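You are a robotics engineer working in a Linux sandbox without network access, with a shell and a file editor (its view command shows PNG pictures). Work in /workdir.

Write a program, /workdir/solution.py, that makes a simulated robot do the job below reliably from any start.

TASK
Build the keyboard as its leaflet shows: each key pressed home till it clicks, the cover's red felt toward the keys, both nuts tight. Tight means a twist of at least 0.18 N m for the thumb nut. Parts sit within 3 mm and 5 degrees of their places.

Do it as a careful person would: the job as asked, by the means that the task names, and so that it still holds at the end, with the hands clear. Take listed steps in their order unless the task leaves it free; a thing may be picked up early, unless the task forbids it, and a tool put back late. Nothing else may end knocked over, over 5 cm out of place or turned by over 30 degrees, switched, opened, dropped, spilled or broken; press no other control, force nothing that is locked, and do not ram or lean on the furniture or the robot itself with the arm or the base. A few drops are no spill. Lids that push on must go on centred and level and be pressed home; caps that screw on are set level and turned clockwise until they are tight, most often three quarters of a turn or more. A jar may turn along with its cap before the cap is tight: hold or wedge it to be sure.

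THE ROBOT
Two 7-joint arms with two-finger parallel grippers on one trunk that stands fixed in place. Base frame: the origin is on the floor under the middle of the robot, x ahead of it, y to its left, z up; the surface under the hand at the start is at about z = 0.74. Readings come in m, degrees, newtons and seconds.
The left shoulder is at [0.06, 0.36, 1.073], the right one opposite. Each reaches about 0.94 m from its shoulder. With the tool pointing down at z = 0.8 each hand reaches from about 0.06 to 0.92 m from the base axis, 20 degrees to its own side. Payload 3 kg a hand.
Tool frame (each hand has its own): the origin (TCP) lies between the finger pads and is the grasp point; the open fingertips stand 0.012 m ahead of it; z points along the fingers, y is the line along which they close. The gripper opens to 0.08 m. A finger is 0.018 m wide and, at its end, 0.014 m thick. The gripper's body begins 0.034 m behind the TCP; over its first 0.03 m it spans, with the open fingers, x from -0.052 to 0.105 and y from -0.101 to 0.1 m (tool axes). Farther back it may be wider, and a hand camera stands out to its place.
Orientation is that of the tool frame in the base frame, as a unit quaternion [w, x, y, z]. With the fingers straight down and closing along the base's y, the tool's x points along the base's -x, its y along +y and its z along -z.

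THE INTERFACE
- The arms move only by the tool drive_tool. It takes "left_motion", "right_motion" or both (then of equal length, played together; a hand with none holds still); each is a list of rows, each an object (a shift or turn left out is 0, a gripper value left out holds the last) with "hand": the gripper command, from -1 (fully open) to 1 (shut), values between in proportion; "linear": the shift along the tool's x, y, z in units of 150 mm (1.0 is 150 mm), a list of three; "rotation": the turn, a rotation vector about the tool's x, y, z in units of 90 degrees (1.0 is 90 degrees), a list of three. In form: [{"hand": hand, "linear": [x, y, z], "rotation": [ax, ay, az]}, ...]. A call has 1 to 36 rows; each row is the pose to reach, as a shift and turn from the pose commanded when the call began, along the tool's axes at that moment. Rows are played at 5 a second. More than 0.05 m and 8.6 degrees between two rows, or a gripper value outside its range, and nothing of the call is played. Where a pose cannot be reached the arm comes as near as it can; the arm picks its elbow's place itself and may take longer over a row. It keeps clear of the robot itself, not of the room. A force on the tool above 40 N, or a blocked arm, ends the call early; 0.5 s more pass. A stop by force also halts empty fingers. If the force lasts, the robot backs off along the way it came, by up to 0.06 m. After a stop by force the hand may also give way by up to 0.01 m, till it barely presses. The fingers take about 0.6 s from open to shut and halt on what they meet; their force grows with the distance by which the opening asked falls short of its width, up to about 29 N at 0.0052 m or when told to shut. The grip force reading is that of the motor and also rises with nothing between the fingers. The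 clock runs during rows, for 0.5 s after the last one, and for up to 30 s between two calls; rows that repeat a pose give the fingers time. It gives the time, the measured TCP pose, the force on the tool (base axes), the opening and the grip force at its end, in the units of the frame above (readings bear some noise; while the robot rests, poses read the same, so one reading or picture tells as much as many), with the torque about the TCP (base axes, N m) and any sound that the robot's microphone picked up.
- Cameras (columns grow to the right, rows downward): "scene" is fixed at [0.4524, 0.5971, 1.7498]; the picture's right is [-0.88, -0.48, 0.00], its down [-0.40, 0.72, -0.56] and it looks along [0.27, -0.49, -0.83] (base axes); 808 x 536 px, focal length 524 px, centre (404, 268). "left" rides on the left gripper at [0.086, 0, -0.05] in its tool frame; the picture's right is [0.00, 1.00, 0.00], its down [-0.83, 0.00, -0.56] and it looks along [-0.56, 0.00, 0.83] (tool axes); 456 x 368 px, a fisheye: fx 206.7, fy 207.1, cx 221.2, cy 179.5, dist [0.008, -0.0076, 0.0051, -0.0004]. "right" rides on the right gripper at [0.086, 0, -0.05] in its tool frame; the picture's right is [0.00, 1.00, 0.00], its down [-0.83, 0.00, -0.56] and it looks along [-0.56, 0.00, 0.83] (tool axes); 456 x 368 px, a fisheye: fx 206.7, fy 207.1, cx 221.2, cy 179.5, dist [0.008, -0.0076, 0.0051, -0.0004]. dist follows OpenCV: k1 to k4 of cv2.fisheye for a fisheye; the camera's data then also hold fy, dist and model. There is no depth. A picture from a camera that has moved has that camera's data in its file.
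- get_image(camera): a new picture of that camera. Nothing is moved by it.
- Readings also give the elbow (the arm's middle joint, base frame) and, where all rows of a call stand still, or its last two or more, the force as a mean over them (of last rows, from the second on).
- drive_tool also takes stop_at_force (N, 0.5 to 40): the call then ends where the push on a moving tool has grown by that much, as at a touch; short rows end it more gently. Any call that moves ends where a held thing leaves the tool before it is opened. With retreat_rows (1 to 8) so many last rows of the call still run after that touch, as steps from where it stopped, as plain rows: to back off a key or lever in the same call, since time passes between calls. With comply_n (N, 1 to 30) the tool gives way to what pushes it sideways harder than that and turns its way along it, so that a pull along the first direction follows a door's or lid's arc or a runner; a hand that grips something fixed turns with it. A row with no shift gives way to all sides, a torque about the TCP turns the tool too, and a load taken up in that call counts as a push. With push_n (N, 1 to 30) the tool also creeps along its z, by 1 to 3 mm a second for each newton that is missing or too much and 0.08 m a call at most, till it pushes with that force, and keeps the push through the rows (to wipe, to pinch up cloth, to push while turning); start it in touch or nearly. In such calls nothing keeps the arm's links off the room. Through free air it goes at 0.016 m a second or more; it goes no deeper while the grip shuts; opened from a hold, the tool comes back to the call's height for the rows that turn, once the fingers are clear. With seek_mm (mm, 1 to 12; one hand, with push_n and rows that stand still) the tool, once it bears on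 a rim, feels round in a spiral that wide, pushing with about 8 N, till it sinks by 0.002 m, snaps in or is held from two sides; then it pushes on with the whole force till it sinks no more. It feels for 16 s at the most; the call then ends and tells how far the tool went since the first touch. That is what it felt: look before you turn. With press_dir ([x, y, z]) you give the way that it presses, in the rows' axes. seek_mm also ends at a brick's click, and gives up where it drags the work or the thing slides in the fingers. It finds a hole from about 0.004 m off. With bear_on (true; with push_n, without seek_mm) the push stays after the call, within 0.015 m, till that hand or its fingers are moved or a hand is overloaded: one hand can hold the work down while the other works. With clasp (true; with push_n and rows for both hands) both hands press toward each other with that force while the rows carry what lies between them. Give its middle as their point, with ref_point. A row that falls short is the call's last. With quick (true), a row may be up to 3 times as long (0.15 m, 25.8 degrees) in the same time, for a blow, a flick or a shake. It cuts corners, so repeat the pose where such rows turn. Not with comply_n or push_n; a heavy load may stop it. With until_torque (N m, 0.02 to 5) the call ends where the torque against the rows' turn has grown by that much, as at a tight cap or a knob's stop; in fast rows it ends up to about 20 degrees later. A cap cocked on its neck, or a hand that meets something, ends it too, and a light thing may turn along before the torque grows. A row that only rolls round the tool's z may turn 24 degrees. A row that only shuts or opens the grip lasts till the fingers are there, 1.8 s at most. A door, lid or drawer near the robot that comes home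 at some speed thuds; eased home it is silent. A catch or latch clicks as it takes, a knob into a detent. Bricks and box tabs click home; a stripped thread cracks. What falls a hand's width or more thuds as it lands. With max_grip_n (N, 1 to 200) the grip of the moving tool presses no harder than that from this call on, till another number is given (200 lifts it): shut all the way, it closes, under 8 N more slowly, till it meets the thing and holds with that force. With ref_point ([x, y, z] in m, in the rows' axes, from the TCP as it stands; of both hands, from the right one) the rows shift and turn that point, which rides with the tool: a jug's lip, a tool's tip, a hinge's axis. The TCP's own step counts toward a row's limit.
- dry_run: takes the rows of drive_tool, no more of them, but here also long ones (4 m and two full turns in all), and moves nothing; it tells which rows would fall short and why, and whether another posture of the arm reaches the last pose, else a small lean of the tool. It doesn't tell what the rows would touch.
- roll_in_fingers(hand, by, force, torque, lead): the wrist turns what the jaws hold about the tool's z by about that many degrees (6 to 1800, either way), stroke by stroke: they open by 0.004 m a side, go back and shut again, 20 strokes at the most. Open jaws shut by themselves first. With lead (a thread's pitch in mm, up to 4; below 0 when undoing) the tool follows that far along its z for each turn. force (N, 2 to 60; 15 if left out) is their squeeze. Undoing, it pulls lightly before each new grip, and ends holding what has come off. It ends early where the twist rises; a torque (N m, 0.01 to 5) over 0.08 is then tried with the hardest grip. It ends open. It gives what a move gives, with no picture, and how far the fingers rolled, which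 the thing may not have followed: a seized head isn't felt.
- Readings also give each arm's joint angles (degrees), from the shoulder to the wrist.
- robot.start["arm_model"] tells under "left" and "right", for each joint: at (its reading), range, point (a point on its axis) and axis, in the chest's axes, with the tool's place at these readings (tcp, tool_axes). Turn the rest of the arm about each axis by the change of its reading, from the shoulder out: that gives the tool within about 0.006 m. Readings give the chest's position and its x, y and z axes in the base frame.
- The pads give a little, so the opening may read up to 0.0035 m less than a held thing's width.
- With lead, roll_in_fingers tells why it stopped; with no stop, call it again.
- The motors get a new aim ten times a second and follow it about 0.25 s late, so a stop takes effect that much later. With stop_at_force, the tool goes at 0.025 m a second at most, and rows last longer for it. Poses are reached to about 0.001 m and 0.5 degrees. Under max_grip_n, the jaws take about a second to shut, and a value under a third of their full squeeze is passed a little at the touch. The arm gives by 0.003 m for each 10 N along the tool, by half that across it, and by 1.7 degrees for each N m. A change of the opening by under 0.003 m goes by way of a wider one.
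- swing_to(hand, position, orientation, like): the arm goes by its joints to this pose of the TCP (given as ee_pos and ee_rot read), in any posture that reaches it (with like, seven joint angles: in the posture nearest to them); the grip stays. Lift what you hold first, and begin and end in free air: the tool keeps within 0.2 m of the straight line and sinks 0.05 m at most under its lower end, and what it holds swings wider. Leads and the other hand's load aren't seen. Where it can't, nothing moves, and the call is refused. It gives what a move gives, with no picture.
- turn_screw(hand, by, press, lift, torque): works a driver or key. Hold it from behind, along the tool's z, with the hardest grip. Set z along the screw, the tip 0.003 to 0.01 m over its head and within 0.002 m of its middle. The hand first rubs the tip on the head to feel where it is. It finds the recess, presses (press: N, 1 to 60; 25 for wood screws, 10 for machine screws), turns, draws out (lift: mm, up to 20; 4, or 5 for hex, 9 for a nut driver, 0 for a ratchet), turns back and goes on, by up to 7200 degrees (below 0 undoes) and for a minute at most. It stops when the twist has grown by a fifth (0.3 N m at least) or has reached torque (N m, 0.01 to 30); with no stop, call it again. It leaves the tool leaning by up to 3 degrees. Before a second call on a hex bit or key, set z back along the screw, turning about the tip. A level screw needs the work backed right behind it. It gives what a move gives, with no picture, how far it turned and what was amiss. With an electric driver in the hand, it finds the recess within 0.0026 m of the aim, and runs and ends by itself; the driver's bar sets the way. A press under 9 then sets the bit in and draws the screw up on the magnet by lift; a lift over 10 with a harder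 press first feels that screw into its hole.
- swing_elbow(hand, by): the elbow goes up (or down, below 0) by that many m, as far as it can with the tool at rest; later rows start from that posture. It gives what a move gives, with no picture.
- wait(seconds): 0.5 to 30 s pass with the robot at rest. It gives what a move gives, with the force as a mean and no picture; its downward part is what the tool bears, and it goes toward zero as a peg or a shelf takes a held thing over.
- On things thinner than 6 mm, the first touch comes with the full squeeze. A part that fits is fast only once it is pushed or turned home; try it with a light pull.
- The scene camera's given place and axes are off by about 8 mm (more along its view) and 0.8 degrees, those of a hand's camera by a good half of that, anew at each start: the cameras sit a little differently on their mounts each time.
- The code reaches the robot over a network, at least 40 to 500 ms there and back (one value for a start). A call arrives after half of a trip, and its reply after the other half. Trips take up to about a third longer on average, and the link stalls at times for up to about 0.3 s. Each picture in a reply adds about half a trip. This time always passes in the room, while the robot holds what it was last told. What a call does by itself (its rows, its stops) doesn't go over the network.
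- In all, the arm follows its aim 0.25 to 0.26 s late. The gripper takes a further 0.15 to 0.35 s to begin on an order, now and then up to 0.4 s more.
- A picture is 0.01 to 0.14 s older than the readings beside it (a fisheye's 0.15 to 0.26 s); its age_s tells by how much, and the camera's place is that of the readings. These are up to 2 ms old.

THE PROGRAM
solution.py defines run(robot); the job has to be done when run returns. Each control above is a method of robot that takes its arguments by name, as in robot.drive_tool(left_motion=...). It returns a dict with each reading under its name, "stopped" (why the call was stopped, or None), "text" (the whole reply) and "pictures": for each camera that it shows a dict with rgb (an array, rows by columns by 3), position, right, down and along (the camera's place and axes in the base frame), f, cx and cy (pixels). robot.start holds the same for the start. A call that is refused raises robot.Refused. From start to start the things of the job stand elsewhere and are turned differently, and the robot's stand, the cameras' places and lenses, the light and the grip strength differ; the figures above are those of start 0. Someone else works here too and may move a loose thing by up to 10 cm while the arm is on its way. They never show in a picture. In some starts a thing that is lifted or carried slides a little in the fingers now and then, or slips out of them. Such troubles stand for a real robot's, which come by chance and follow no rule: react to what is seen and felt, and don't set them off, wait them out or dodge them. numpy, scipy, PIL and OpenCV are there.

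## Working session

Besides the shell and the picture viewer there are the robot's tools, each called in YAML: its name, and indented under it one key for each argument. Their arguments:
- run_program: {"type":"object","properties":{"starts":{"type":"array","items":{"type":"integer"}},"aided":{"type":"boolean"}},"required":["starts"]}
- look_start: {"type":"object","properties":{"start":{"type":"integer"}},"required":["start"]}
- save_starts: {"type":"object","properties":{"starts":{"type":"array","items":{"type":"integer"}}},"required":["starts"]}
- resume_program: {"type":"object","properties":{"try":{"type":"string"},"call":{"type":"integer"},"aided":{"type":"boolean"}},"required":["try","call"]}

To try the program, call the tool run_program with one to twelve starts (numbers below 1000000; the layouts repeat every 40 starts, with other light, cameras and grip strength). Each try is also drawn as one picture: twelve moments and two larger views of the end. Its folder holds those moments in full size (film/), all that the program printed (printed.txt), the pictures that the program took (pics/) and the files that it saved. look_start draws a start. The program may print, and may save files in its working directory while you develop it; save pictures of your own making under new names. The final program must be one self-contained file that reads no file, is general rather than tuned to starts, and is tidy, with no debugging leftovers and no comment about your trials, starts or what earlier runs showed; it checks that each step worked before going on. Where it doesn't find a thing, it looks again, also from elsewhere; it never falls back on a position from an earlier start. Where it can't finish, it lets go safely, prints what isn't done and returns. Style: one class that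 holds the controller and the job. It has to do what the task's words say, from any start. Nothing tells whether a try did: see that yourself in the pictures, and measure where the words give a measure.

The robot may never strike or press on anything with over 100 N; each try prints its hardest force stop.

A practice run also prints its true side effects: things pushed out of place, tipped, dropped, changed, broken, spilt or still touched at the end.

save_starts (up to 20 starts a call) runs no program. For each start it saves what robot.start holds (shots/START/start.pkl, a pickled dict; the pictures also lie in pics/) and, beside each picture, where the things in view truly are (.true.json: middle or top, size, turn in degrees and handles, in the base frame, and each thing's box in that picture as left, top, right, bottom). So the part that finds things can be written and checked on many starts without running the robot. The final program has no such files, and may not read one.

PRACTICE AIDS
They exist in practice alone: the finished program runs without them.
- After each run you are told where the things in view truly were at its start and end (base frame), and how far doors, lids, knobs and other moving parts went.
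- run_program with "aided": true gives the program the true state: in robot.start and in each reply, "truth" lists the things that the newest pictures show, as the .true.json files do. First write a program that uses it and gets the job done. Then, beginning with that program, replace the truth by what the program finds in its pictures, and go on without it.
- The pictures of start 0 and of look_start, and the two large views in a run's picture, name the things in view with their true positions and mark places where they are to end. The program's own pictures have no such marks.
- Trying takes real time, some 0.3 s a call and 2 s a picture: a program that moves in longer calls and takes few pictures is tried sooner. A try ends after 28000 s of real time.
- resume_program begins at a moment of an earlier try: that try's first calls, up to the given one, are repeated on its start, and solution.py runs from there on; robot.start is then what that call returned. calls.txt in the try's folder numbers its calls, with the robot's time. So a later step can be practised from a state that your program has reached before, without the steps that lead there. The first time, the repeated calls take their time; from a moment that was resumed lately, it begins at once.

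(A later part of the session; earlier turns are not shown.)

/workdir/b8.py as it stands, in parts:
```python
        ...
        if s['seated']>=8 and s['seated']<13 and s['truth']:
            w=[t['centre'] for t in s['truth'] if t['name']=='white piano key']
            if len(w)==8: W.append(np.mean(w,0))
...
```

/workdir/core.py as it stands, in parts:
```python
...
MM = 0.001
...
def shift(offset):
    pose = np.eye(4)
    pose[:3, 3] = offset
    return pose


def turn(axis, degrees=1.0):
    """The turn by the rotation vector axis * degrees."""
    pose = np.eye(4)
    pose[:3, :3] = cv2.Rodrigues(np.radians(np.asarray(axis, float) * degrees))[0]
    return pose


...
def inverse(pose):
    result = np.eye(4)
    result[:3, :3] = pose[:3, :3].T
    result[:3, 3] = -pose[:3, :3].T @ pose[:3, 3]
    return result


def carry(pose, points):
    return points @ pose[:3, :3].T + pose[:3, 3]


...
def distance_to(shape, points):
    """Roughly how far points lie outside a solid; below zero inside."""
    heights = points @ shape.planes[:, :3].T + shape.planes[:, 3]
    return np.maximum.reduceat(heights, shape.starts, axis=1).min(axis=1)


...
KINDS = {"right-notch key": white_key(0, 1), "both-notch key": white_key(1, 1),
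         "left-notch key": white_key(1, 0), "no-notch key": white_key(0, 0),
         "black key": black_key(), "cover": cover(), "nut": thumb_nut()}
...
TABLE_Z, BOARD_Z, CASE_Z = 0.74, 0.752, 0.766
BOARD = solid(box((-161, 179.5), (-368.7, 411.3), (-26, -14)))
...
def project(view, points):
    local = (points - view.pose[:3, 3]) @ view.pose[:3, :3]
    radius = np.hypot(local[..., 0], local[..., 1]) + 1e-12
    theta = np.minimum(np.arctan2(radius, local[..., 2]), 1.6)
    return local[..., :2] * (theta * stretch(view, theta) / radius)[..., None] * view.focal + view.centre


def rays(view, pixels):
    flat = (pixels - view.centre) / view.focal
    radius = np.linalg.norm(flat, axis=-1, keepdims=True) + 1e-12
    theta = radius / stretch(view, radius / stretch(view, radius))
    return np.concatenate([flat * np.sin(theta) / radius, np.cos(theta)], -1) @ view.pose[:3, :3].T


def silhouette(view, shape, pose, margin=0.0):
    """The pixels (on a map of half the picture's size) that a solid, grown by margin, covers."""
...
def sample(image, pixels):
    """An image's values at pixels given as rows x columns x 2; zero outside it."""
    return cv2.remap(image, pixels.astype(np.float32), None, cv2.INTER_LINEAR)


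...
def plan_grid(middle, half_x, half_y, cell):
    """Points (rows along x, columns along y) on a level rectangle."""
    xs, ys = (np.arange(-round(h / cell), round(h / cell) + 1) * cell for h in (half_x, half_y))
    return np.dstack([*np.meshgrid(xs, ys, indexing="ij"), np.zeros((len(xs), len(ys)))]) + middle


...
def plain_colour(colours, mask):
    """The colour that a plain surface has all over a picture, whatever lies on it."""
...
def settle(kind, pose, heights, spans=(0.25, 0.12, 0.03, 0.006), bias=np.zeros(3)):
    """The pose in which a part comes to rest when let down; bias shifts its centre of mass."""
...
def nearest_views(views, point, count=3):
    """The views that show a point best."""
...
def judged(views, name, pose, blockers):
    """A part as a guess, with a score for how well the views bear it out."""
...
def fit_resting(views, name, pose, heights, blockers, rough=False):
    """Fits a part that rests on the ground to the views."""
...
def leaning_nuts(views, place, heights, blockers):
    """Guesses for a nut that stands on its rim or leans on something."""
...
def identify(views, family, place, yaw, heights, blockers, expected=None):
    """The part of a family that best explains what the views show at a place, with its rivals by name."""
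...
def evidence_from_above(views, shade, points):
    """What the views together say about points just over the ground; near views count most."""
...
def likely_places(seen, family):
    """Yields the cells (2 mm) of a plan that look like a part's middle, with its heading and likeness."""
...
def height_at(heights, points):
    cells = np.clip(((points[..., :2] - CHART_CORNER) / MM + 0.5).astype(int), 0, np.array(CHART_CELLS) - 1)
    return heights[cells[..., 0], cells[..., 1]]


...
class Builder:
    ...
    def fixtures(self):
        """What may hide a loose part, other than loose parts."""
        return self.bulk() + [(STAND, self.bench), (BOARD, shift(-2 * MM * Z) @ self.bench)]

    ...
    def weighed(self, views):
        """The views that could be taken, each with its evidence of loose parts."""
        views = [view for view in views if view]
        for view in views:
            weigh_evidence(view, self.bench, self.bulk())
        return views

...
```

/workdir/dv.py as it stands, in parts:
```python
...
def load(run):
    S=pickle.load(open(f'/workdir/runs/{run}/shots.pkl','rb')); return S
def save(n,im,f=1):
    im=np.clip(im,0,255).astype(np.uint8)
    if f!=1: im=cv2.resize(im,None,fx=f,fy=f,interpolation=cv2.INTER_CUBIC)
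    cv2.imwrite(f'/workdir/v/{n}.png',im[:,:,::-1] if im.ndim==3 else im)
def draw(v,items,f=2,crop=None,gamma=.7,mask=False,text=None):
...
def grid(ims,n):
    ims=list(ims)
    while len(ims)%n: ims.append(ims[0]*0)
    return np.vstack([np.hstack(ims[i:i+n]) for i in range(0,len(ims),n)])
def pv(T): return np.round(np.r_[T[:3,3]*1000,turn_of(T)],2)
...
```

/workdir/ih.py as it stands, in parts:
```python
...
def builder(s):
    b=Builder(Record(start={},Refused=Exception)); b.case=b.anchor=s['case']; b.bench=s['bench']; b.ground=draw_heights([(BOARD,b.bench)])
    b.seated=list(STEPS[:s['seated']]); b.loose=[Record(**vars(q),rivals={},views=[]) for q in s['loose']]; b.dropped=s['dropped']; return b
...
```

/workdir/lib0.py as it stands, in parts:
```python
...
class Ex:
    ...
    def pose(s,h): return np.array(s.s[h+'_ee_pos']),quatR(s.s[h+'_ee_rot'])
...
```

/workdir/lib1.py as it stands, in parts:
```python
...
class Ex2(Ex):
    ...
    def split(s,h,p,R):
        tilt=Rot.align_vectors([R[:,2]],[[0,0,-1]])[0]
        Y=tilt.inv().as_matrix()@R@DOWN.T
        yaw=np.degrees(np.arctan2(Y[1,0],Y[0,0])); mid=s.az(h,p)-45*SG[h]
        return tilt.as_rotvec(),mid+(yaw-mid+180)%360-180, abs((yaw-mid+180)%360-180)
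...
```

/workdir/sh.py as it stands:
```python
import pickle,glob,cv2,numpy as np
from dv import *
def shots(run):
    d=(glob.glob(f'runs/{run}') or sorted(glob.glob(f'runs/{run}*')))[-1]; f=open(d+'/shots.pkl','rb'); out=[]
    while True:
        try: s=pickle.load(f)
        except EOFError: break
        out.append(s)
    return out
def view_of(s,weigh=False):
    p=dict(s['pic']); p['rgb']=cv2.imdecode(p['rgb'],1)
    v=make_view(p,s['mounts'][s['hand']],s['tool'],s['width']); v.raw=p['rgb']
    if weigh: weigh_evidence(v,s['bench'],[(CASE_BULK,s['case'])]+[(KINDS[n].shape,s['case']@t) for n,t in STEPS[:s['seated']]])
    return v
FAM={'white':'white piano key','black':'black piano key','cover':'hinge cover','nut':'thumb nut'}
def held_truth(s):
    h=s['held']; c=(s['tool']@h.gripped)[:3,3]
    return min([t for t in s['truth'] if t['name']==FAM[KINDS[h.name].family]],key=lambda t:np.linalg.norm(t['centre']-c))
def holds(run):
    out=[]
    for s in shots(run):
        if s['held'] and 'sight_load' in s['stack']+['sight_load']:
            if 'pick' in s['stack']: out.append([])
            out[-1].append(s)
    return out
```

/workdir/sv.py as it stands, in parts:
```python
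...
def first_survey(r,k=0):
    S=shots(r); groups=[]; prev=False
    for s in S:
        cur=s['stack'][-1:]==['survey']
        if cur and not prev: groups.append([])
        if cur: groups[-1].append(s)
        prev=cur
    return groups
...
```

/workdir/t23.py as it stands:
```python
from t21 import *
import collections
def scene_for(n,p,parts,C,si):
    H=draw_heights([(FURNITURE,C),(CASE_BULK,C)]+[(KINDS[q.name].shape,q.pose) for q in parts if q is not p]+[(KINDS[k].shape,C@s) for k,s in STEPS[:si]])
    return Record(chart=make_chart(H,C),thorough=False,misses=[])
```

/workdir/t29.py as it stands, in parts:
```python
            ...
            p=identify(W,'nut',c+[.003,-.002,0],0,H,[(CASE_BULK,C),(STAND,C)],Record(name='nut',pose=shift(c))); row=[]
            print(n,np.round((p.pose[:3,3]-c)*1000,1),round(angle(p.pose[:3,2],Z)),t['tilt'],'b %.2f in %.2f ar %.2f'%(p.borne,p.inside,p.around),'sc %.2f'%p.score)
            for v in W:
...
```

View /workdir/v/a.png

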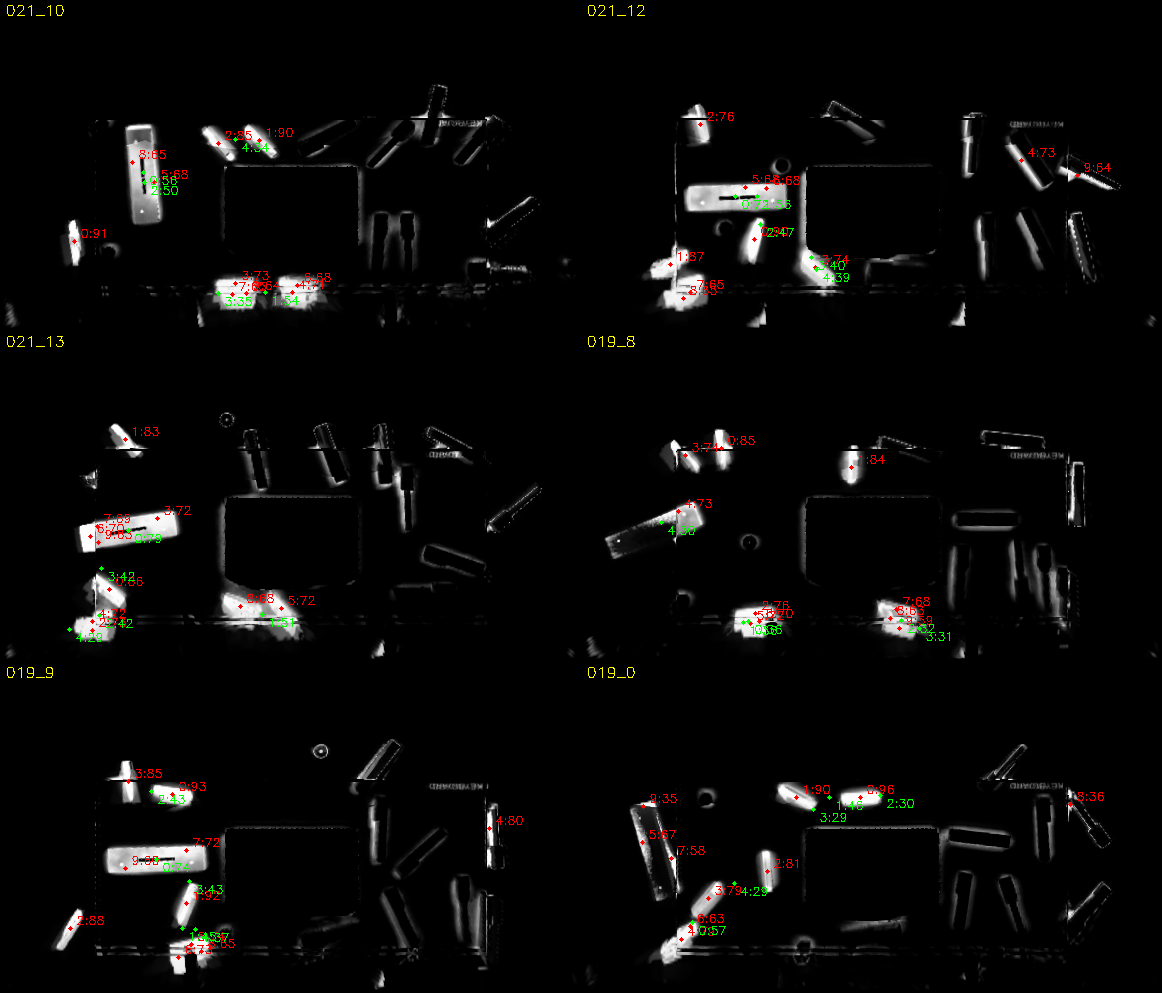

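```bash
cd /workdir; cat > sv3.py <<'E'
from sv import *
import core
a=sys.argv[1]; r=a.replace('_','_start'); V=first_survey(r)[0][:12]; b=builder(V[0]); views=b.weighed([view_of(s) for s in V]); T=sum([s['truth'] for s in V],[])
g=carry(b.bench, plan_grid(np.array([-0.07, 0.02, 0]), 0.33, 0.58, 2 * MM)); g[...,2]=height_at(b.ground,g)+8*MM
for v in views: v.unexplained=v.evidence
e=evidence_from_above(views,'dark',g); t=[t for t in T if t['name']=='hinge cover'][0]; print(a,t['centre'],t['yaw'],t['tilt'])
ims=[]
for row,c,yaw,l in itertools.islice(likely_places(e,'cover'),3):
    near=nearest_views(views,g[row,c]); p=identify(near,'cover',g[row,c],yaw,b.ground,b.fixtures())
    print(np.round(g[row,c]*1000),yaw,round(l,2),'->',pv(p.pose),'b %.2f in %.2f ar %.2f'%(p.borne,p.inside,p.around),len(near))
    if not ims: ims=[draw(v,[(KINDS['cover'].shape,p.pose)],f=2,crop=(np.array(t['centre']),110),gamma=.6,text=a) for v in near]
tp=shift(t['centre'])@turn(Z,t['yaw']+90); near=nearest_views(views,tp[:3,3]); tp=settle(KINDS['cover'],tp,b.ground); p=judged(near,'cover',fit_resting(near,'cover',tp,b.ground,b.fixtures()),b.fixtures()); print('from truth',pv(p.pose),'b %.2f in %.2f ar %.2f'%(p.borne,p.inside,p.around))
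pickle.dump(ims,open(f'/tmp/im_{a}.pkl','wb'))
E
export OMP_NUM_THREADS=1 OPENBLAS_NUM_THREADS=1; for a in 021_10 019_2 019_4 019_8 019_0; do python sv3.py $a; done; python - <<'E'
from sh import *
ims=[]
for a in '021_10 019_2 019_4'.split():
    r=pickle.load(open(f'/tmp/im_{a}.pkl','rb')); ims+=(r+[r[0]*0]*3)[:3]
save('a',grid(ims,3))
E
```

```text
021_10 [0.659, -0.247, 0.757] -175.0 0
[ 653. -246.  760.] 6 0.56 -> [ 659.41 -246.6   756.87    0.02    0.02  -85.75] b 0.62 in 0.72 ar 0.16 2
[894.  -3. 748.] 90 0.54 -> [ 886.94   -1.02  756.92  -39.87   -0.71 -174.8 ] b 0.47 in 0.67 ar 0.13 3
[ 673. -244.  760.] 6 0.5 -> [ 672.51 -245.58  756.84    0.01    0.01  -85.75] b 0.54 in 0.64 ar 0.14 3
from truth [ 659.26 -246.59  756.82    0.     -0.    -85.75] b 0.65 in 0.68 ar 0.15
019_2 [0.655, -0.37, 0.757] -88.0 0
[ 654. -371.  760.] 90 0.7 -> [ 654.18 -370.35  756.97   -0.02    0.02    1.98] b 0.62 in 0.72 ar 0.08 3
[ 599. -431.  760.] 168 0.46 -> [ 587.58 -434.78  756.98   -0.02    0.02  -96.78] b 0.22 in 0.53 ar 0.15 3
[ 714. -289.  760.] 6 0.44 -> [ 722.45 -294.42  756.95    0.      0.01   93.6 ] b 0.25 in 0.46 ar 0.15 3
from truth [ 654.18 -370.34  756.96   -0.01   -0.02    1.97] b 0.63 in 0.72 ar 0.08
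019_4 [0.666, -0.321, 0.757] -101.0 0
[ 665. -320.  760.] 78 0.6 -> [ 664.27 -320.94  756.92    0.01    0.04  -11.72] b 0.51 in 0.64 ar 0.08 3
[ 719. -410.  748.] 168 0.39 -> [ 719.56 -404.57  753.72    8.81   10.41 -101.69] b 0.23 in 0.48 ar 0.14 2
[ 817. -399.  748.] 36 0.33 -> [ 824.89 -388.29  750.78   14.13   -8.81  121.31] b 0.23 in 0.37 ar 0.02 3
from truth [ 664.3  -320.94  756.91   -0.02   -0.01  -11.7 ] b 0.51 in 0.64 ar 0.08
019_8 [0.71, -0.387, 0.753] 112.0 5
[ 891. -197.  748.] 102 0.36 -> [ 890.99 -196.93  756.74    2.21   17.73    6.38] b 0.29 in 0.41 ar 0.01 2
[ 893. -207.  748.] 102 0.36 -> [ 895.29 -207.17  755.73  -23.02    1.81 -167.27] b 0.25 in 0.38 ar 0.01 1
[888. 109. 760.] 60 0.32 -> [892.22 106.57 756.72  -1.61   5.58 -24.92] b 0.19 in 0.28 ar 0.02 2
from truth [ 711.13 -388.2   752.84    1.46    6.6  -157.4 ] b 0.67 in 0.37 ar 0.07
019_0 [0.688, -0.485, 0.751] -163.0 7
[ 831. -408.  760.] 144 0.57 -> [ 830.81 -416.07  757.03   -0.01    0.01 -122.24] b 0.21 in 0.44 ar 0.02 3
[ 580. -135.  760.] 90 0.46 -> [ 575.04 -136.08  757.05    0.03    0.02 -174.88] b 0.28 in 0.41 ar 0.08 3
[576. -33. 760.] 96 0.3 -> [567.08 -28.44 757.05   0.01  -0.03   0.23] b 0.45 in 0.20 ar 0.03 3
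from truth [ 687.75 -484.07  751.17    6.11    4.51  -72.66] b 0.58 in 0.20 ar 0.15
```

View /workdir/v/a.png

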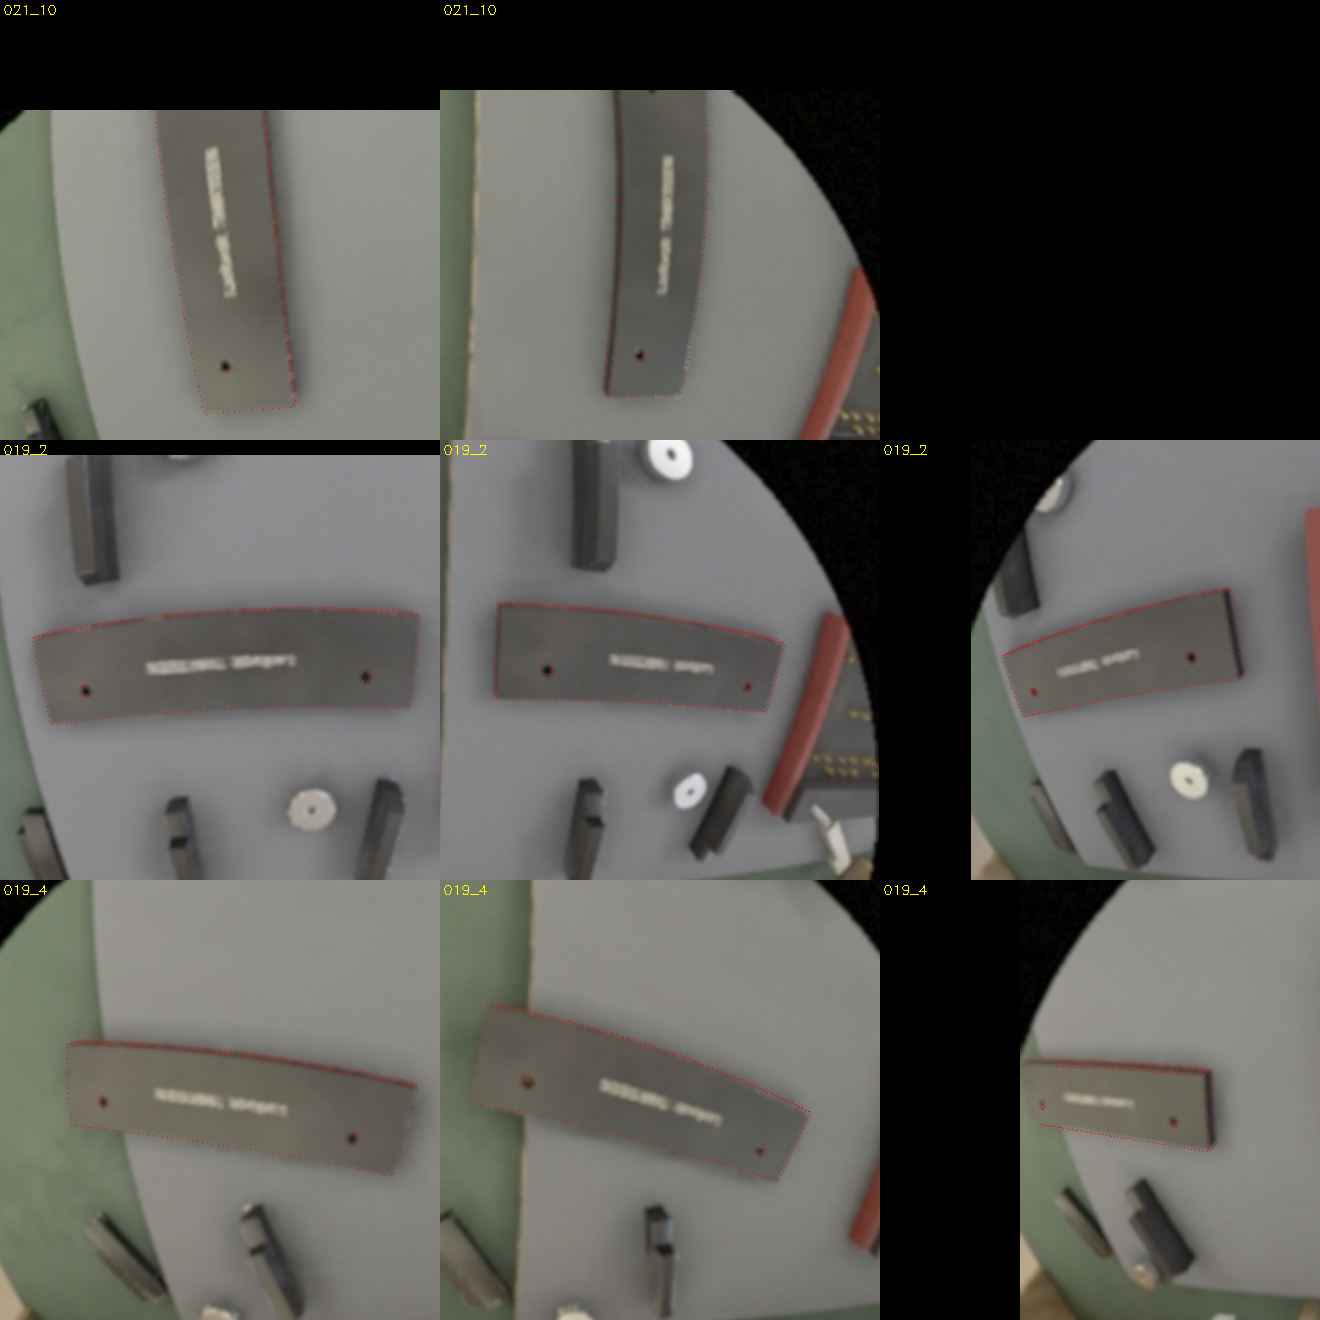

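```bash
cd /workdir; cat > sv4.py <<'E'
from sv import *
for a in sys.argv[1:]:
    r=a.replace('_','_start'); V=first_survey(r)[0][:12]; b=builder(V[0]); views=b.weighed([view_of(s) for s in V]); T=sum([s['truth'] for s in V],[])
    t=[t for t in T if t['name']=='hinge cover'][0]; tp=settle(KINDS['cover'],shift(t['centre'])@turn(Z,t['yaw']+90),b.ground); out=[]
    for v in nearest_views(views,tp[:3,3]):
        col=np.log(v.rgb[::2,::2]+6); m=silhouette(v,KINDS['cover'].shape,tp)&(v.known>0)
        eye,d=carry(inverse(b.bench),v.pose[:3,3]),v.rays.reshape(-1,3)@b.bench[:3,:3]
        top=eye+d*(b.bench[2,3]-BOARD_Z+eye[2])/np.maximum(-d[:,2:],.05); board=(distance_to(BOARD,top-5*MM*Z)<-1.5*MM).reshape(m.shape)&(v.known>0); table=(v.known>0)&~board
        s=''
        for nm,k in (('B',board),('T',table)):
            if k.sum()>200 and (m&k).sum()>30:
                ch=(col-plain_colour(col,k)); s+=f" {nm} {np.round(np.percentile(ch.mean(axis=2)[m&k],[15,50,85]),2)}"
                if nm=='T': s+=f" pal {np.median((ch@[.5,-1,.5])[m&k]):.2f}"
        out.append(s)
    w=[]
    for t in T:
        if t['name']=='white piano key' and t['centre'][2]<.757:
            v=nearest_views(views,np.array(t['centre']))[0]; col=np.log(v.rgb[::2,::2]+6); px=project(v,np.array(t['centre'])[None])/2
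            eye,d=carry(inverse(b.bench),v.pose[:3,3]),v.rays.reshape(-1,3)@b.bench[:3,:3]
            top=eye+d*(b.bench[2,3]-BOARD_Z+eye[2])/np.maximum(-d[:,2:],.05); table=(v.known>0)&~(distance_to(BOARD,top-5*MM*Z)<1.5*MM).reshape(v.known.shape)
            if table.sum()>200: w.append(round(float(sample((col-plain_colour(col,table)).mean(axis=2),px)[0]),1))
    print(a,'|'.join(out),'whites',sorted(set(w)))
E
export OMP_NUM_THREADS=1 OPENBLAS_NUM_THREADS=1; python sv4.py 019_0 017_0 019_8 017_8 019_4 021_14 021_13 021_10 021_15 021_19
```

```text
Traceback (most recent call last):
  File "/workdir/sv4.py", line 21, in <module>
    if table.sum()>200: w.append(round(float(sample((col-plain_colour(col,table)).mean(axis=2),px)[0]),1))
                                             ~~~~~~^^^^^^^^^^^^^^^^^^^^^^^^^^^^^^^^^^^^^^^^^^^^^^^
  File "/workdir/core.py", line 366, in sample
    return cv2.remap(image, pixels.astype(np.float32), None, cv2.INTER_LINEAR)
           ~~~~~~~~~^^^^^^^^^^^^^^^^^^^^^^^^^^^^^^^^^^^^^^^^^^^^^^^^^^^^^^^^^^
cv2.error: OpenCV(4.12.0) /io/opencv/modules/imgproc/src/imgwarp.cpp:1821: error: (-215:Assertion failed) ((map1.type() == CV_32FC2 || map1.type() == CV_16SC2) && map2.empty()) || (map1.type() == CV_32FC1 && map2.type() == CV_32FC1) in function 'remap'
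```

```bash
cd /workdir; W=150 ./lq 021_start28 1 2402 "nut|SETBACK|survey" | awk '/found <nut/{c++; if(c>14 && c%3) next} {print}' | head -70
```

```text
#30 survey 
#80 found <nut [539.4 -324.8 754.3 -175.1 -0.2 -41.6] sc 0.74 b 0.48 in 0.80 ar 0.04 ld 0.22 | d [-2.6 0.2 2.3] yaw 121 tilt 153/59>
#80 found <nut [880.7 -105.1 758.5 0 0 0] sc 0.70 b 0.55 in 0.77 ar 0.06 ld 0.11 | d [0.7 0.9 0.5] yaw 77 tilt 0/0>
#96 SETBACK in inspect: the nut is no longer where it was
#107 inspect <nut [881.8 -105.8 758.5 0 0 0] sc 1.10 b 0.87 in 0.99 ar 0.26 ld 0.30 | d [1.8 0.2 0.5] yaw 77 tilt 0/0>
#107 survey 
#159 found <nut [755.5 -310.1 764.8 -69.2 69.4 69.2] sc 0.54 b 0.38 in 0.93 ar 0.34 ld 0.02 | d [213.5 14.9 12.8] yaw 31 tilt 90/59>
#167 SETBACK in inspect: the nut is no longer where it was
#167 survey 
#217 found <nut [538.5 -324.5 754.4 -175.1 -0.1 -41.6] sc 0.81 b 0.51 in 0.86 ar 0.03 ld 0.08 | d [-3.5 0.5 2.4] yaw 121 tilt 153/59>
#217 hemmed_in = [[<nut [881.8 -105.8 758.5 0 0 0] sc 1.10 b 0.87 in 0.99 ar 0.26 ld 0.30 | d [1.8 0.2 0.5] yaw 77 tilt 0/0>, [788.4 -141.6 800.5 0 0 
#238 inspect <nut [875 -149.2 758.5 0 0 0] sc 1.06 b 0.83 in 0.99 ar 0.29 ld 0.42 | d [2 -0.2 0.5] yaw 81 tilt 0/0>
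#238 hemmed_in = [[<nut [875 -149.2 758.5 0 0 0] sc 1.06 b 0.83 in 0.99 ar 0.29 ld 0.42 | d [2 -0.2 0.5] yaw 81 tilt 0/0>, [788.4 -141.6 800.5 0 0 -0.
#264 inspect <nut [876.8 -178.8 758.5 0 0 0] sc 1.09 b 0.86 in 1.00 ar 0.25 ld 0.33 | d [0.8 0.2 0.5] yaw 67 tilt 0/0>
#264 hemmed_in = [[<nut [876.8 -178.8 758.5 0 0 0] sc 1.09 b 0.86 in 1.00 ar 0.25 ld 0.33 | d [0.8 0.2 0.5] yaw 67 tilt 0/0>, [788.4 -141.6 800.5 0 0 
#274 SETBACK in nudge: the hand touched something on its way to the nut
#285 found <nut [541 -326 755.5 0 -26.7 0.1] sc 1.00 b 0.73 in 0.90 ar 0.02 ld 0.09 | d [-1 -1 3.5] yaw 121 tilt 27/59>
#293 SETBACK in inspect: the nut is no longer where it was
#301 found <nut [540.8 -325.7 756.7 -175.1 -0.2 -41.6] sc 0.65 b 0.47 in 0.58 ar 0.02 ld 0.06 | d [-1.2 -0.7 4.7] yaw 121 tilt 153/59>
#313 found <nut [814.4 -334.8 758.5 -180 0 0] sc 0.61 b 0.38 in 1.00 ar 0.34 ld 0.07 | d [-61.6 -155.8 0.5] yaw 67 tilt 180/0>
#321 SETBACK in inspect: the nut is no longer where it was
#321 survey 
#371 found <nut [813.6 -336.1 764.8 127.3 0.1 -127.3] sc 0.55 b 0.42 in 0.90 ar 0.31 ld 0.03 | d [-62.4 -157.1 6.8] yaw 67 tilt 90/0>
#371 hemmed_in = [[<nut [876.9 -178.8 758.5 0 0 0] sc 1.09 b 0.86 in 1.00 ar 0.25 ld 0.33 | d [0.9 0.2 0.5] yaw 67 tilt 0/0>, [788.4 -141.6 800.5 0 0 
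#379 inspect <nut [877.1 -178.8 758.5 0 0 0] sc 1.09 b 0.85 in 1.00 ar 0.24 ld 0.31 | d [1.1 0.2 0.5] yaw 67 tilt 0/0>
#399 inspect <nut [877.2 -197.3 758.5 0 0 0] sc 1.11 b 0.87 in 1.00 ar 0.25 ld 0.34 | d [1.2 -0.3 0.5] yaw 68 tilt 0/0>
#501 SETBACK in lower_in: the left-notch key sits too deep in the fingers
#525 found <nut [751.5 -315.4 758.5 -180 0 0] sc 0.52 b 0.44 in 0.98 ar 0.83 ld 0.11 | d [-124.5 -118.4 0.5] yaw 68 tilt 180/0>
#541 found <nut [761.6 -308.7 758.5 0 0 0] sc 0.49 b 0.41 in 0.87 ar 0.31 ld 0.00 | d [-114.4 -111.7 0.5] yaw 68 tilt 0/0>
#545 survey 
#596 found <nut [539.6 -324.6 754.5 -175.1 -0.1 -41.6] sc 0.79 b 0.51 in 0.88 ar 0.04 ld 0.18 | d [-2.4 0.4 2.5] yaw 120 tilt 153/59>
#723 SETBACK in inspect: a black key has been moved
#747 found <nut [561.6 245.2 758.5 180 0 0] sc 0.59 b 0.50 in 0.57 ar 0.12 ld 0.10 | d [-314.4 442.2 0.5] yaw 68 tilt 180/0>
#755 found <nut [559.7 242.9 764.7 -60.9 81 80.9] sc 0.60 b 0.34 in 0.61 ar 0.27 ld 0.01 | d [-316.3 439.9 6.7] yaw -112 tilt 90/0>
#755 SETBACK in inspect: the nut is no longer where it was
#759 found <nut [555.6 288.6 758.5 180 0 0] sc 0.75 b 0.47 in 0.67 ar 0.35 ld 0.09 | d [-320.4 485.6 0.5] yaw 68 tilt 180/0>
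#767 found <nut [555 243.7 758.5 180 0 0] sc 0.59 b 0.35 in 0.64 ar 0.26 ld 0.10 | d [-321 440.7 0.5] yaw 68 tilt 180/0>
#767 SETBACK in inspect: the nut is no longer where it was
#767 survey 
#830 SETBACK in set_down: the right-notch key left the fingers
#850 found <nut [557.1 315.7 758.5 180 0 0] sc 0.45 b 0.36 in 0.69 ar 0.27 ld 0.04 | d [-318.9 512.7 0.5] yaw 68 tilt 180/0>
#858 SETBACK in inspect: the nut is no longer where it was
#866 found <nut [559.5 313.4 758.5 -180 0 0] sc 0.76 b 0.46 in 0.60 ar 0.19 ld 0.20 | d [-316.5 510.4 0.5] yaw 68 tilt 180/0>
#878 found <nut [559.1 312.8 758.5 180 0 0] sc 0.69 b 0.54 in 0.54 ar 0.24 ld 0.12 | d [-316.9 509.8 0.5] yaw 68 tilt 180/0>
#886 survey 
#936 found <nut [755.6 -305 764.8 69.3 69.3 -69.3] sc 0.56 b 0.43 in 0.93 ar 0.36 ld 0.02 | d [-120.4 -108 6.8] yaw -22 tilt 90/0>
#961 SETBACK in inspect: a black key has been moved
#973 SETBACK in inspect: the black key is no longer where it was
#981 found <nut [557 235.1 758.5 -180 0 0] sc 0.68 b 0.41 in 0.57 ar 0.12 ld 0.14 | d [-319 432.1 0.5] yaw 68 tilt 180/0>
#989 SETBACK in inspect: the black key is no longer where it was
#997 SETBACK in inspect: the nut is no longer where it was
#1009 SETBACK in inspect: the black key is no longer where it was
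#1021 SETBACK in inspect: the black key is no longer where it was
#1033 SETBACK in inspect: the black key is no longer where it was
#1033 survey 
#1082 found <nut [538.7 -324.5 754.4 -175.1 -0.1 -41.6] sc 0.81 b 0.51 in 0.86 ar 0.02 ld 0.13 | d [-3.3 0.5 2.4] yaw 120 tilt 153/59>
#1192 SETBACK in pick: the both-notch key left the fingers
#1207 found <nut [556.7 235.8 758.5 -180 0 0] sc 0.61 b 0.40 in 0.58 ar 0.11 ld 0.10 | d [-319.3 432.8 0.5] yaw 68 tilt 180/0>
#1239 found <nut [555 233 758.5 0 0 0] sc 0.54 b 0.50 in 0.57 ar 0.11 ld 0.06 | d [-321 430 0.5] yaw 68 tilt 0/0>
#1251 found <nut [557.1 286 758.5 180 0 0] sc 0.71 b 0.49 in 0.60 ar 0.27 ld 0.16 | d [-318.9 483 0.5] yaw 68 tilt 180/0>
#1263 found <nut [557.3 240 758.5 -180 0 0] sc 0.67 b 0.48 in 0.60 ar 0.16 ld 0.08 | d [-318.7 437 0.5] yaw 68 tilt 180/0>
#1275 found <nut [557.3 240 758.5 -180 0 0] sc 0.67 b 0.49 in 0.60 ar 0.17 ld 0.04 | d [-318.7 437 0.5] yaw 68 tilt 180/0>
#1287 survey 
#1829 do_step nut [78 70.5 34.5 0 0 0]
#1978 do_step nut [78 -70.5 34.5 0 0 0]
#1978 survey 
#2025 survey 
#2071 found <nut [538.7 -324.1 754.3 174.6 0.3 41.5] sc 0.85 b 0.51 in 0.90 ar 0.04 ld 0.19 | d [-2.3 0.9 3.3] yaw 119 tilt 153/55>
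#2071 survey 
#2121 survey 
```

```bash
cd /workdir; export OMP_NUM_THREADS=1 OPENBLAS_NUM_THREADS=1; sed -i 's/px=project(v,np.array(t\[.centre.\])\[None\])\/2/px=project(v,np.array(t["centre"])[None,None])\/2/; s/,px)\[0\]),1))/,px).ravel()[0]),1))/' sv4.py; python sv4.py 019_0 017_0 019_8 017_8 019_4 021_14 021_13 021_10 021_15 021_19; W=170 ./lq 021_start28 2121 2402 | head -20; python - <<'E'
from ih import *
S=shots('021_start28'); c=np.array([.542,-.325,.752]); ims=[]
for s in S:
    if (80<s['n']<=96 or 285<s['n']<=293 or 2170<s['n']<2260) and 'inspect' in s['stack']:
        v=view_of(s)
        if np.linalg.norm(v.pose[:3,3]-c)<.2: ims.append(draw(v,[],f=4,crop=(c,35),gamma=.8,text=str(s['n'])))
save('a',grid(ims[:12],4))
E
```

```text
019_0  T [-0.14 -0.03  0.02] pal 0.02| T [-0.57 -0.02  0.05] pal 0.05 whites [1.0, 1.1]
017_0  T [-0.14 -0.03  0.02] pal 0.02| T [-0.56 -0.02  0.05] pal 0.05 whites [1.0, 1.1]
019_8  B [-0.7  -0.62 -0.53] T [-0.2  -0.02  0.02] pal 0.03| B [-0.81 -0.44 -0.38] T [-0.12 -0.    0.07] pal 0.07 whites [1.0]
017_8  B [-0.7  -0.63 -0.54] T [-0.2  -0.02  0.01] pal 0.03| B [-0.85 -0.44 -0.37] T [-0.12 -0.    0.07] pal 0.07 whites [1.0]
019_4  B [-0.6  -0.45 -0.37] T [-0.14 -0.08 -0.04] pal 0.13| B [-0.66 -0.6  -0.48] T [-0.3  -0.2  -0.13] pal 0.15| B [-0.53 -0.46 -0.38] whites [1.0]
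021_14  B [-0.6  -0.57 -0.48] T [-0.56 -0.16 -0.11] pal 0.15| B [-0.45 -0.4  -0.38] T [-0.44 -0.06 -0.  ] pal 0.13 whites [1.0]
021_13  B [-0.8  -0.63 -0.5 ] T [-0.1  -0.05 -0.01] pal 0.13| B [-0.79 -0.73 -0.62] T [-0.31 -0.22 -0.13] pal 0.16| B [-0.61 -0.5  -0.44] T [-0.07 -0.04 -0.01] pal 0.07 whites [1.0]
021_10  B [-0.67 -0.6  -0.36]| B [-0.79 -0.68 -0.53]| B [-1.17 -0.41 -0.2 ] whites [1.0]
021_15  B [-0.71 -0.64 -0.57] T [-0.2  -0.11 -0.01] pal 0.05| B [-0.7  -0.63 -0.52] T [-0.14 -0.1   0.01] pal 0.04| B [-0.96 -0.65 -0.46] T [-0.55 -0.11 -0.06] pal 0.14 whites [1.0]
021_19  B [-0.62 -0.54 -0.45] T [-0.17 -0.13 -0.1 ] pal 0.15| B [-0.58 -0.47 -0.4 ] T [-0.81 -0.15 -0.1 ] pal 0.15| B [-0.82 -0.46 -0.37] T [-0.67 -0.06 -0.04] pal 0.14 whites [0.8, 0.9]
#2121 found <nut [540.2 -323.9 754.3 175.1 0 41.6] sc 0.75 b 0.47 in 0.86 ar 0.04 ld 0.19 | d [-0.8 1.1 3.3] yaw 119 tilt 153/55>
#2121 survey 
#2171 found <nut [538.5 -324.4 754.4 -175.1 -0.1 -41.6] sc 0.92 b 0.57 in 0.96 ar 0.01 ld 0.15 | d [-2.5 0.6 3.4] yaw 119 tilt 153/55>
#2179 inspect <nut [542.6 -323.4 750.7 -64.2 -19.5 143.5] sc 0.67 b 0.73 in 0.94 ar 0.18 ld 0.10 | d [1.6 1.6 -0.3] yaw -96 tilt 49/55>
#2180 choose_move = <move right [531.8 -324.4 761.4] yaw 5 lean 18 op 41 tw 0 n 1 cost 3.4 -> [787.1 -140.4 815.9] yaw 135 lean 31> 
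#2222  r 2 ['push_n', 'seek_mm', 'press_dir'] [785.7 -138.8 820.4] yaw 135 lean 37 F [1.1, -0.3, 0.4] M -0.02 w 23.2 j5 36 STOP stopped in row 2 (right hand): it sank and
#2384  r 32 ['until_torque'] [784 -140.2 815.4] yaw 148 lean 37 F [-1.6, 0.8, 0.2] M -0.11 w 23.1 j5 31 STOP stopped in row 14 (right hand): the torque grew by the amount
#2390  r 32 ['until_torque'] [785.1 -142.3 815.5] yaw -175 lean 37 F [-1.1, -3.2, 1.0] M 0.09 w 23.9 j5 22 STOP stopped in row 2 (right hand): the torque grew by the amou
#2394  r 32 ['until_torque'] [785 -142.2 815.5] yaw -176 lean 37 F [0.7, 1.2, 0.1] M 0.3 w 23.3 j5 27 STOP stopped in row 2 (right hand): the torque grew by the amount as
```

View /workdir/v/a.png

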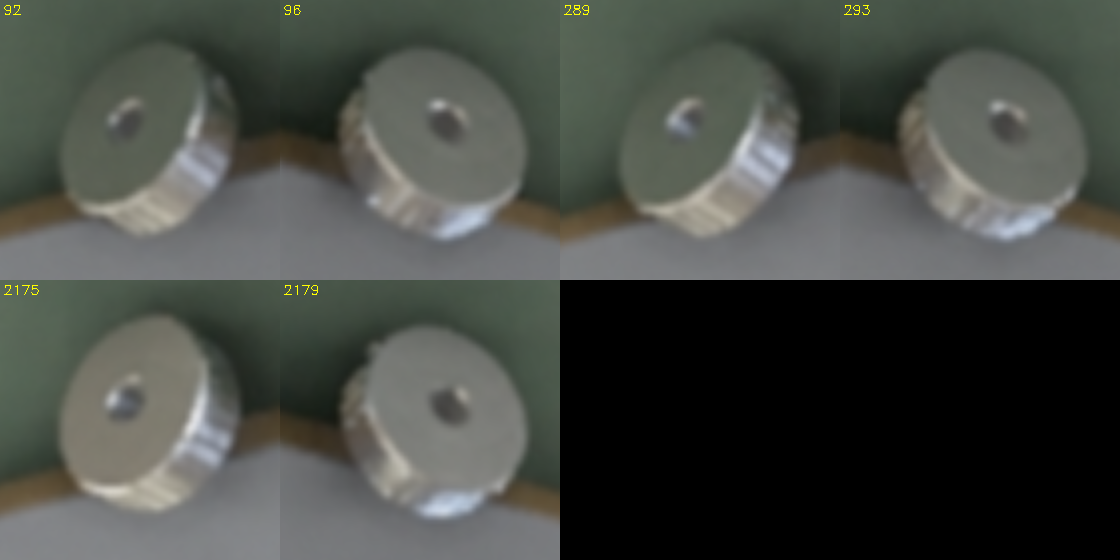

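```bash
cd /workdir; export OMP_NUM_THREADS=1 OPENBLAS_NUM_THREADS=1; cat > n1.py <<'E'
from ih import *
import core
S=shots('021_start28'); c=np.array([.542,-.325,.752]); ims=[]
for ns in ((92,96),(289,293),(2175,2179)):
    V=[s for s in S if s['n'] in ns]; b=builder(V[0]); views=b.weighed([view_of(s) for s in V]); part=min(b.loose,key=lambda q:np.linalg.norm(q.pose[:3,3]-c))
    G=leaning_nuts(views,part.pose[:3,3],b.ground,b.fixtures()); G.sort(key=lambda g:-g.score)
    p=identify(views,'nut',part.pose[:3,3],0,b.ground,b.fixtures(),part)
    f=lambda g:f"{np.round(g.pose[:3,3]*1000,1)} ax {np.round(g.pose[:3,2],2)} sc {g.score:.2f} b {g.borne:.2f} in {g.inside:.2f}/{g.around:.2f} L {g.length:.0f}"
    print(ns,f(p)); [print('    ',f(g)) for g in G[:3]]
    ims+=[draw(v,[(KINDS['nut'].shape,p.pose)],f=4,crop=(c,35),gamma=.8) for v in views]
save('a',grid(ims,6))
E
python n1.py; sed -n '/^def support/,/^def [a-z_]*(/p' src/d_view.py
```

```text
(92, 96) [ 539.2 -324.1  754.1] ax [ 0.91  0.07 -0.42] sc 0.43 b 0.54 in 0.65/0.18 L 141
     [ 539.2 -324.1  754.1] ax [ 0.91  0.07 -0.42] sc 0.43 b 0.54 in 0.65/0.18 L 141
     [ 540.2 -324.3  753.5] ax [ 0.95  0.08 -0.3 ] sc 0.42 b 0.55 in 0.67/0.22 L 141
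     [ 542.6 -323.8  750.6] ax [-0.73 -0.05  0.68] sc 0.38 b 0.54 in 0.60/0.18 L 256
(289, 293) [ 540.6 -325.2  755.8] ax [ 0.65  0.4  -0.64] sc 0.45 b 0.40 in 0.66/0.10 L 248
     [ 540.6 -325.2  755.8] ax [ 0.65  0.4  -0.64] sc 0.45 b 0.40 in 0.66/0.10 L 248
     [ 539.2 -324.1  754.3] ax [ 0.91  0.07 -0.41] sc 0.45 b 0.60 in 0.65/0.18 L 140
     [ 540.5 -324.3  753.3] ax [ 0.96  0.04 -0.28] sc 0.39 b 0.52 in 0.66/0.24 L 148
(2175, 2179) [ 542.6 -323.4  750.7] ax [-0.75 -0.07  0.65] sc 0.67 b 0.73 in 0.94/0.18 L 256
     [ 542.6 -323.4  750.7] ax [-0.75 -0.07  0.65] sc 0.67 b 0.73 in 0.94/0.18 L 256
     [ 542.6 -323.2  751.5] ax [-0.8  -0.06  0.6 ] sc 0.66 b 0.70 in 0.95/0.19 L 223
     [ 542.5 -323.4  751. ] ax [-0.76 -0.11  0.64] sc 0.62 b 0.71 in 0.94/0.19 L 256
def support(views, shape, pose, blockers=(), unforeseen=False):
    """The share of a solid's visible edges that the pictures bear out, and their length in pixels.

    With unforeseen, edges that other things explain do not count.
    """
    borne, length = 0.0, 1e-6
    for view in views:
        edges = visible_edges(view, shape, pose, blockers)
        if len(edges.points):
            offsets, strength = contrast(view, edges, 2)
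            near = strength[:, abs(offsets) <= 0.75].max(axis=1)
            counts = sample(view.unforeseen, project(view, edges.points)[None])[0] if unforeseen else 1
            borne += edges.weight @ (counts * near * (near >= 0.97 * strength.max(axis=1)))
            length += edges.weight @ (0.4 + 0.6 * counts * np.ones(len(near)))
    return borne / length, length
```

```bash
cd /workdir; cat t24.py; ls shots | wc -l; sed -n 1,60p dv.py | head -70
```

```text
from t23 import *
def study(n):
    C,parts=truth_parts(n); out=[]
    for p in parts:
        fam=KINDS[p.name].family; si={'white':2,'black':11,'cover':13,'nut':14}[fam]; t=time.time()
        sc=scene_for(n,p,parts,C,si); m=next(good_moves(sc,p.name,p.pose,C@STEPS[si][1]),None); tag=''
        loc=inverse(C)@p.pose; desc=f'{fam} xy {np.round(loc[:2,3]*1000)} yaw {heading(loc[:3,0]):.0f} tilt {p.t["tilt"]}'
        if m is None:
            sc=scene_for(n,p,parts,C,0); tag='E'; pose=p.pose
            for k in range(6):
                m=next(good_moves(sc,p.name,pose,C@STEPS[si][1]),None)
                if m: break
                q=best_push(sc,p.name,pose)
                if q is None: break
                tag+=f' {q.manner}({heading(q.way):.0f},{q.length*1000:.0f},lean {np.degrees(np.arcsin(q.tool[2,0])):.0f},op {q.opening*1000:.0f})'
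                pose=q.outcome if q.length<=LONGEST_PUSH+1e-6 else shift(q.way*LONGEST_PUSH)@pose
                pose=settle(KINDS[p.name],pose,sc.chart.heights)
        if m is None: out.append(f'NONE {desc} {tag} {time.time()-t:.0f}s |')
        elif len(tag)>1: out.append(f'[{desc} {tag} {m.carries} tw {m.twist} {time.time()-t:.0f}s]')
        elif m.carries>1 or tag or m.twist: out.append(f'{fam[0]}{m.carries}{tag}{"t" if m.twist else ""}')
    print(n,' '.join(out),flush=True)
for n in map(int,sys.argv[1:]): study(n)
40
from core import *
import pickle,json,glob,time,sys
np.set_printoptions(precision=2,suppress=True,linewidth=160)
def tool_of(st,h):
    q=st[h+'_ee_rot']; T=shift(st[h+'_ee_pos']); T[:3,:3]=Rotation.from_quat([*q[1:],q[0]]).as_matrix(); return T
def mount_of(d): return shift(d[:3])@turn(np.degrees(d[3:6]))
def mk(s,mount=None):
    h,st,pic=s[:3]; v=make_view(pic,np.eye(4) if mount is None else mount[h],tool_of(st,h),st[h+'_width']); v.hand=h; v.truth=s[3]; v.tag=s[4]; return v
def load(run):
    S=pickle.load(open(f'/workdir/runs/{run}/shots.pkl','rb')); return S
def save(n,im,f=1):
    im=np.clip(im,0,255).astype(np.uint8)
    if f!=1: im=cv2.resize(im,None,fx=f,fy=f,interpolation=cv2.INTER_CUBIC)
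    cv2.imwrite(f'/workdir/v/{n}.png',im[:,:,::-1] if im.ndim==3 else im)
def draw(v,items,f=2,crop=None,gamma=.7,mask=False,text=None):
    im=255*(np.clip(v.rgb,0,255)/255)**gamma
    if mask: im=im*(0.6+0.4*cv2.resize(v.free,im.shape[1::-1]))[...,None]
    im=np.clip(cv2.resize(im,None,fx=f,fy=f,interpolation=cv2.INTER_CUBIC),0,255).astype(np.uint8)
    for k,(shape,pose,*bl) in enumerate(items):
        e=visible_edges(v,shape,pose,*bl)
        for u in project(v,e.points)*f+(f-1)/2: cv2.circle(im,(int(round(u[0])),int(round(u[1]))),1 if f>2 else 0,[(255,0,0),(0,255,255),(255,255,0),(255,0,255)][k%4],-1)
    if crop is not None:
        c,r=crop; u=(project(v,c)*f).astype(int); r=int(r*f); u=np.clip(u,0,np.array(im.shape[1::-1])); im=cv2.copyMakeBorder(im,r,r,r,r,0)[u[1]:u[1]+2*r,u[0]:u[0]+2*r].copy()
    if text: cv2.putText(im,text,(3,14),0,.45,(255,255,0))
    return im
def grid(ims,n):
    ims=list(ims)
    while len(ims)%n: ims.append(ims[0]*0)
    return np.vstack([np.hstack(ims[i:i+n]) for i in range(0,len(ims),n)])
def pv(T): return np.round(np.r_[T[:3,3]*1000,turn_of(T)],2)
def edge_report(shape,pairs,minlen=3):
    """pairs: (view,pose,blockers); least-squares displacement of each straight model edge"""
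    key=lambda p,a:(tuple(np.round(np.abs(a),2)),tuple(np.round((p-a*(p@a))*1000,1)))
    acc={}
    for v,pose,*bl in pairs:
        e=visible_edges(v,shape,pose,*bl)
        if not len(e.points): continue
        off,s=contrast(v,e,2.5); b=s.argmax(1); P=carry(inverse(pose),e.points); A=e.along@pose[:3,:3]; M=e.across@pose[:3,:3]
        for i in range(len(P)):
            if 0<b[i]<len(off)-1: acc.setdefault(key(P[i],A[i]),[]).append((*M[i],off[b[i]]*e.pixel[i],s[i,b[i]]**2/e.pixel[i]**2,e.pixel[i],s[i,b[i]]))
    for k,r in sorted(acc.items()):
        r=np.array(r)
        if len(r)<minlen: continue
        x=np.zeros(3)
        for _ in range(6):
            w=r[:,4]/(1+((r[:,:3]@x-r[:,3])/r[:,5]/.6)**2); H=(r[:,:3].T*w)@r[:,:3]; x=np.linalg.solve(H+np.eye(3)*w.sum()*.01,(r[:,:3].T*w)@r[:,3])
        print(np.array(k[0]),np.array(k[1]),'->',np.round(x*1000,2),len(r),'%.2f'%r[:,6].mean())
D0,_=pickle.load(open('/workdir/cal0.pkl','rb')); M0={h:mount_of(D0[h]) for h in D0}
def tpose(t):
    return shift(t['centre'])@turn(Z,t['yaw']+90)
LAY=pickle.load(open('/workdir/layouts.pkl','rb'))
def calib(S,n,tags=('case','base'),quiet=False):
    V=[mk(s) for s in S if s[4] in tags]; C=shift([*(LAY[n%40][0]-[.0142,.0213]),CASE_Z]); sight=[]
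    for v in V:
        s,T=sight_case(v,C)
        if not quiet: print('  ',v.hand,'%.2f'%s,pv(inverse(C)@T))
        if s>.4: sight.append((v.hand,v.given,inverse(v.pose)@T))
    C,M=solve_mounts(sight,C)
    if not quiet:
        print(n,pv(C),{h:pv(M[h]) for h in M})
```

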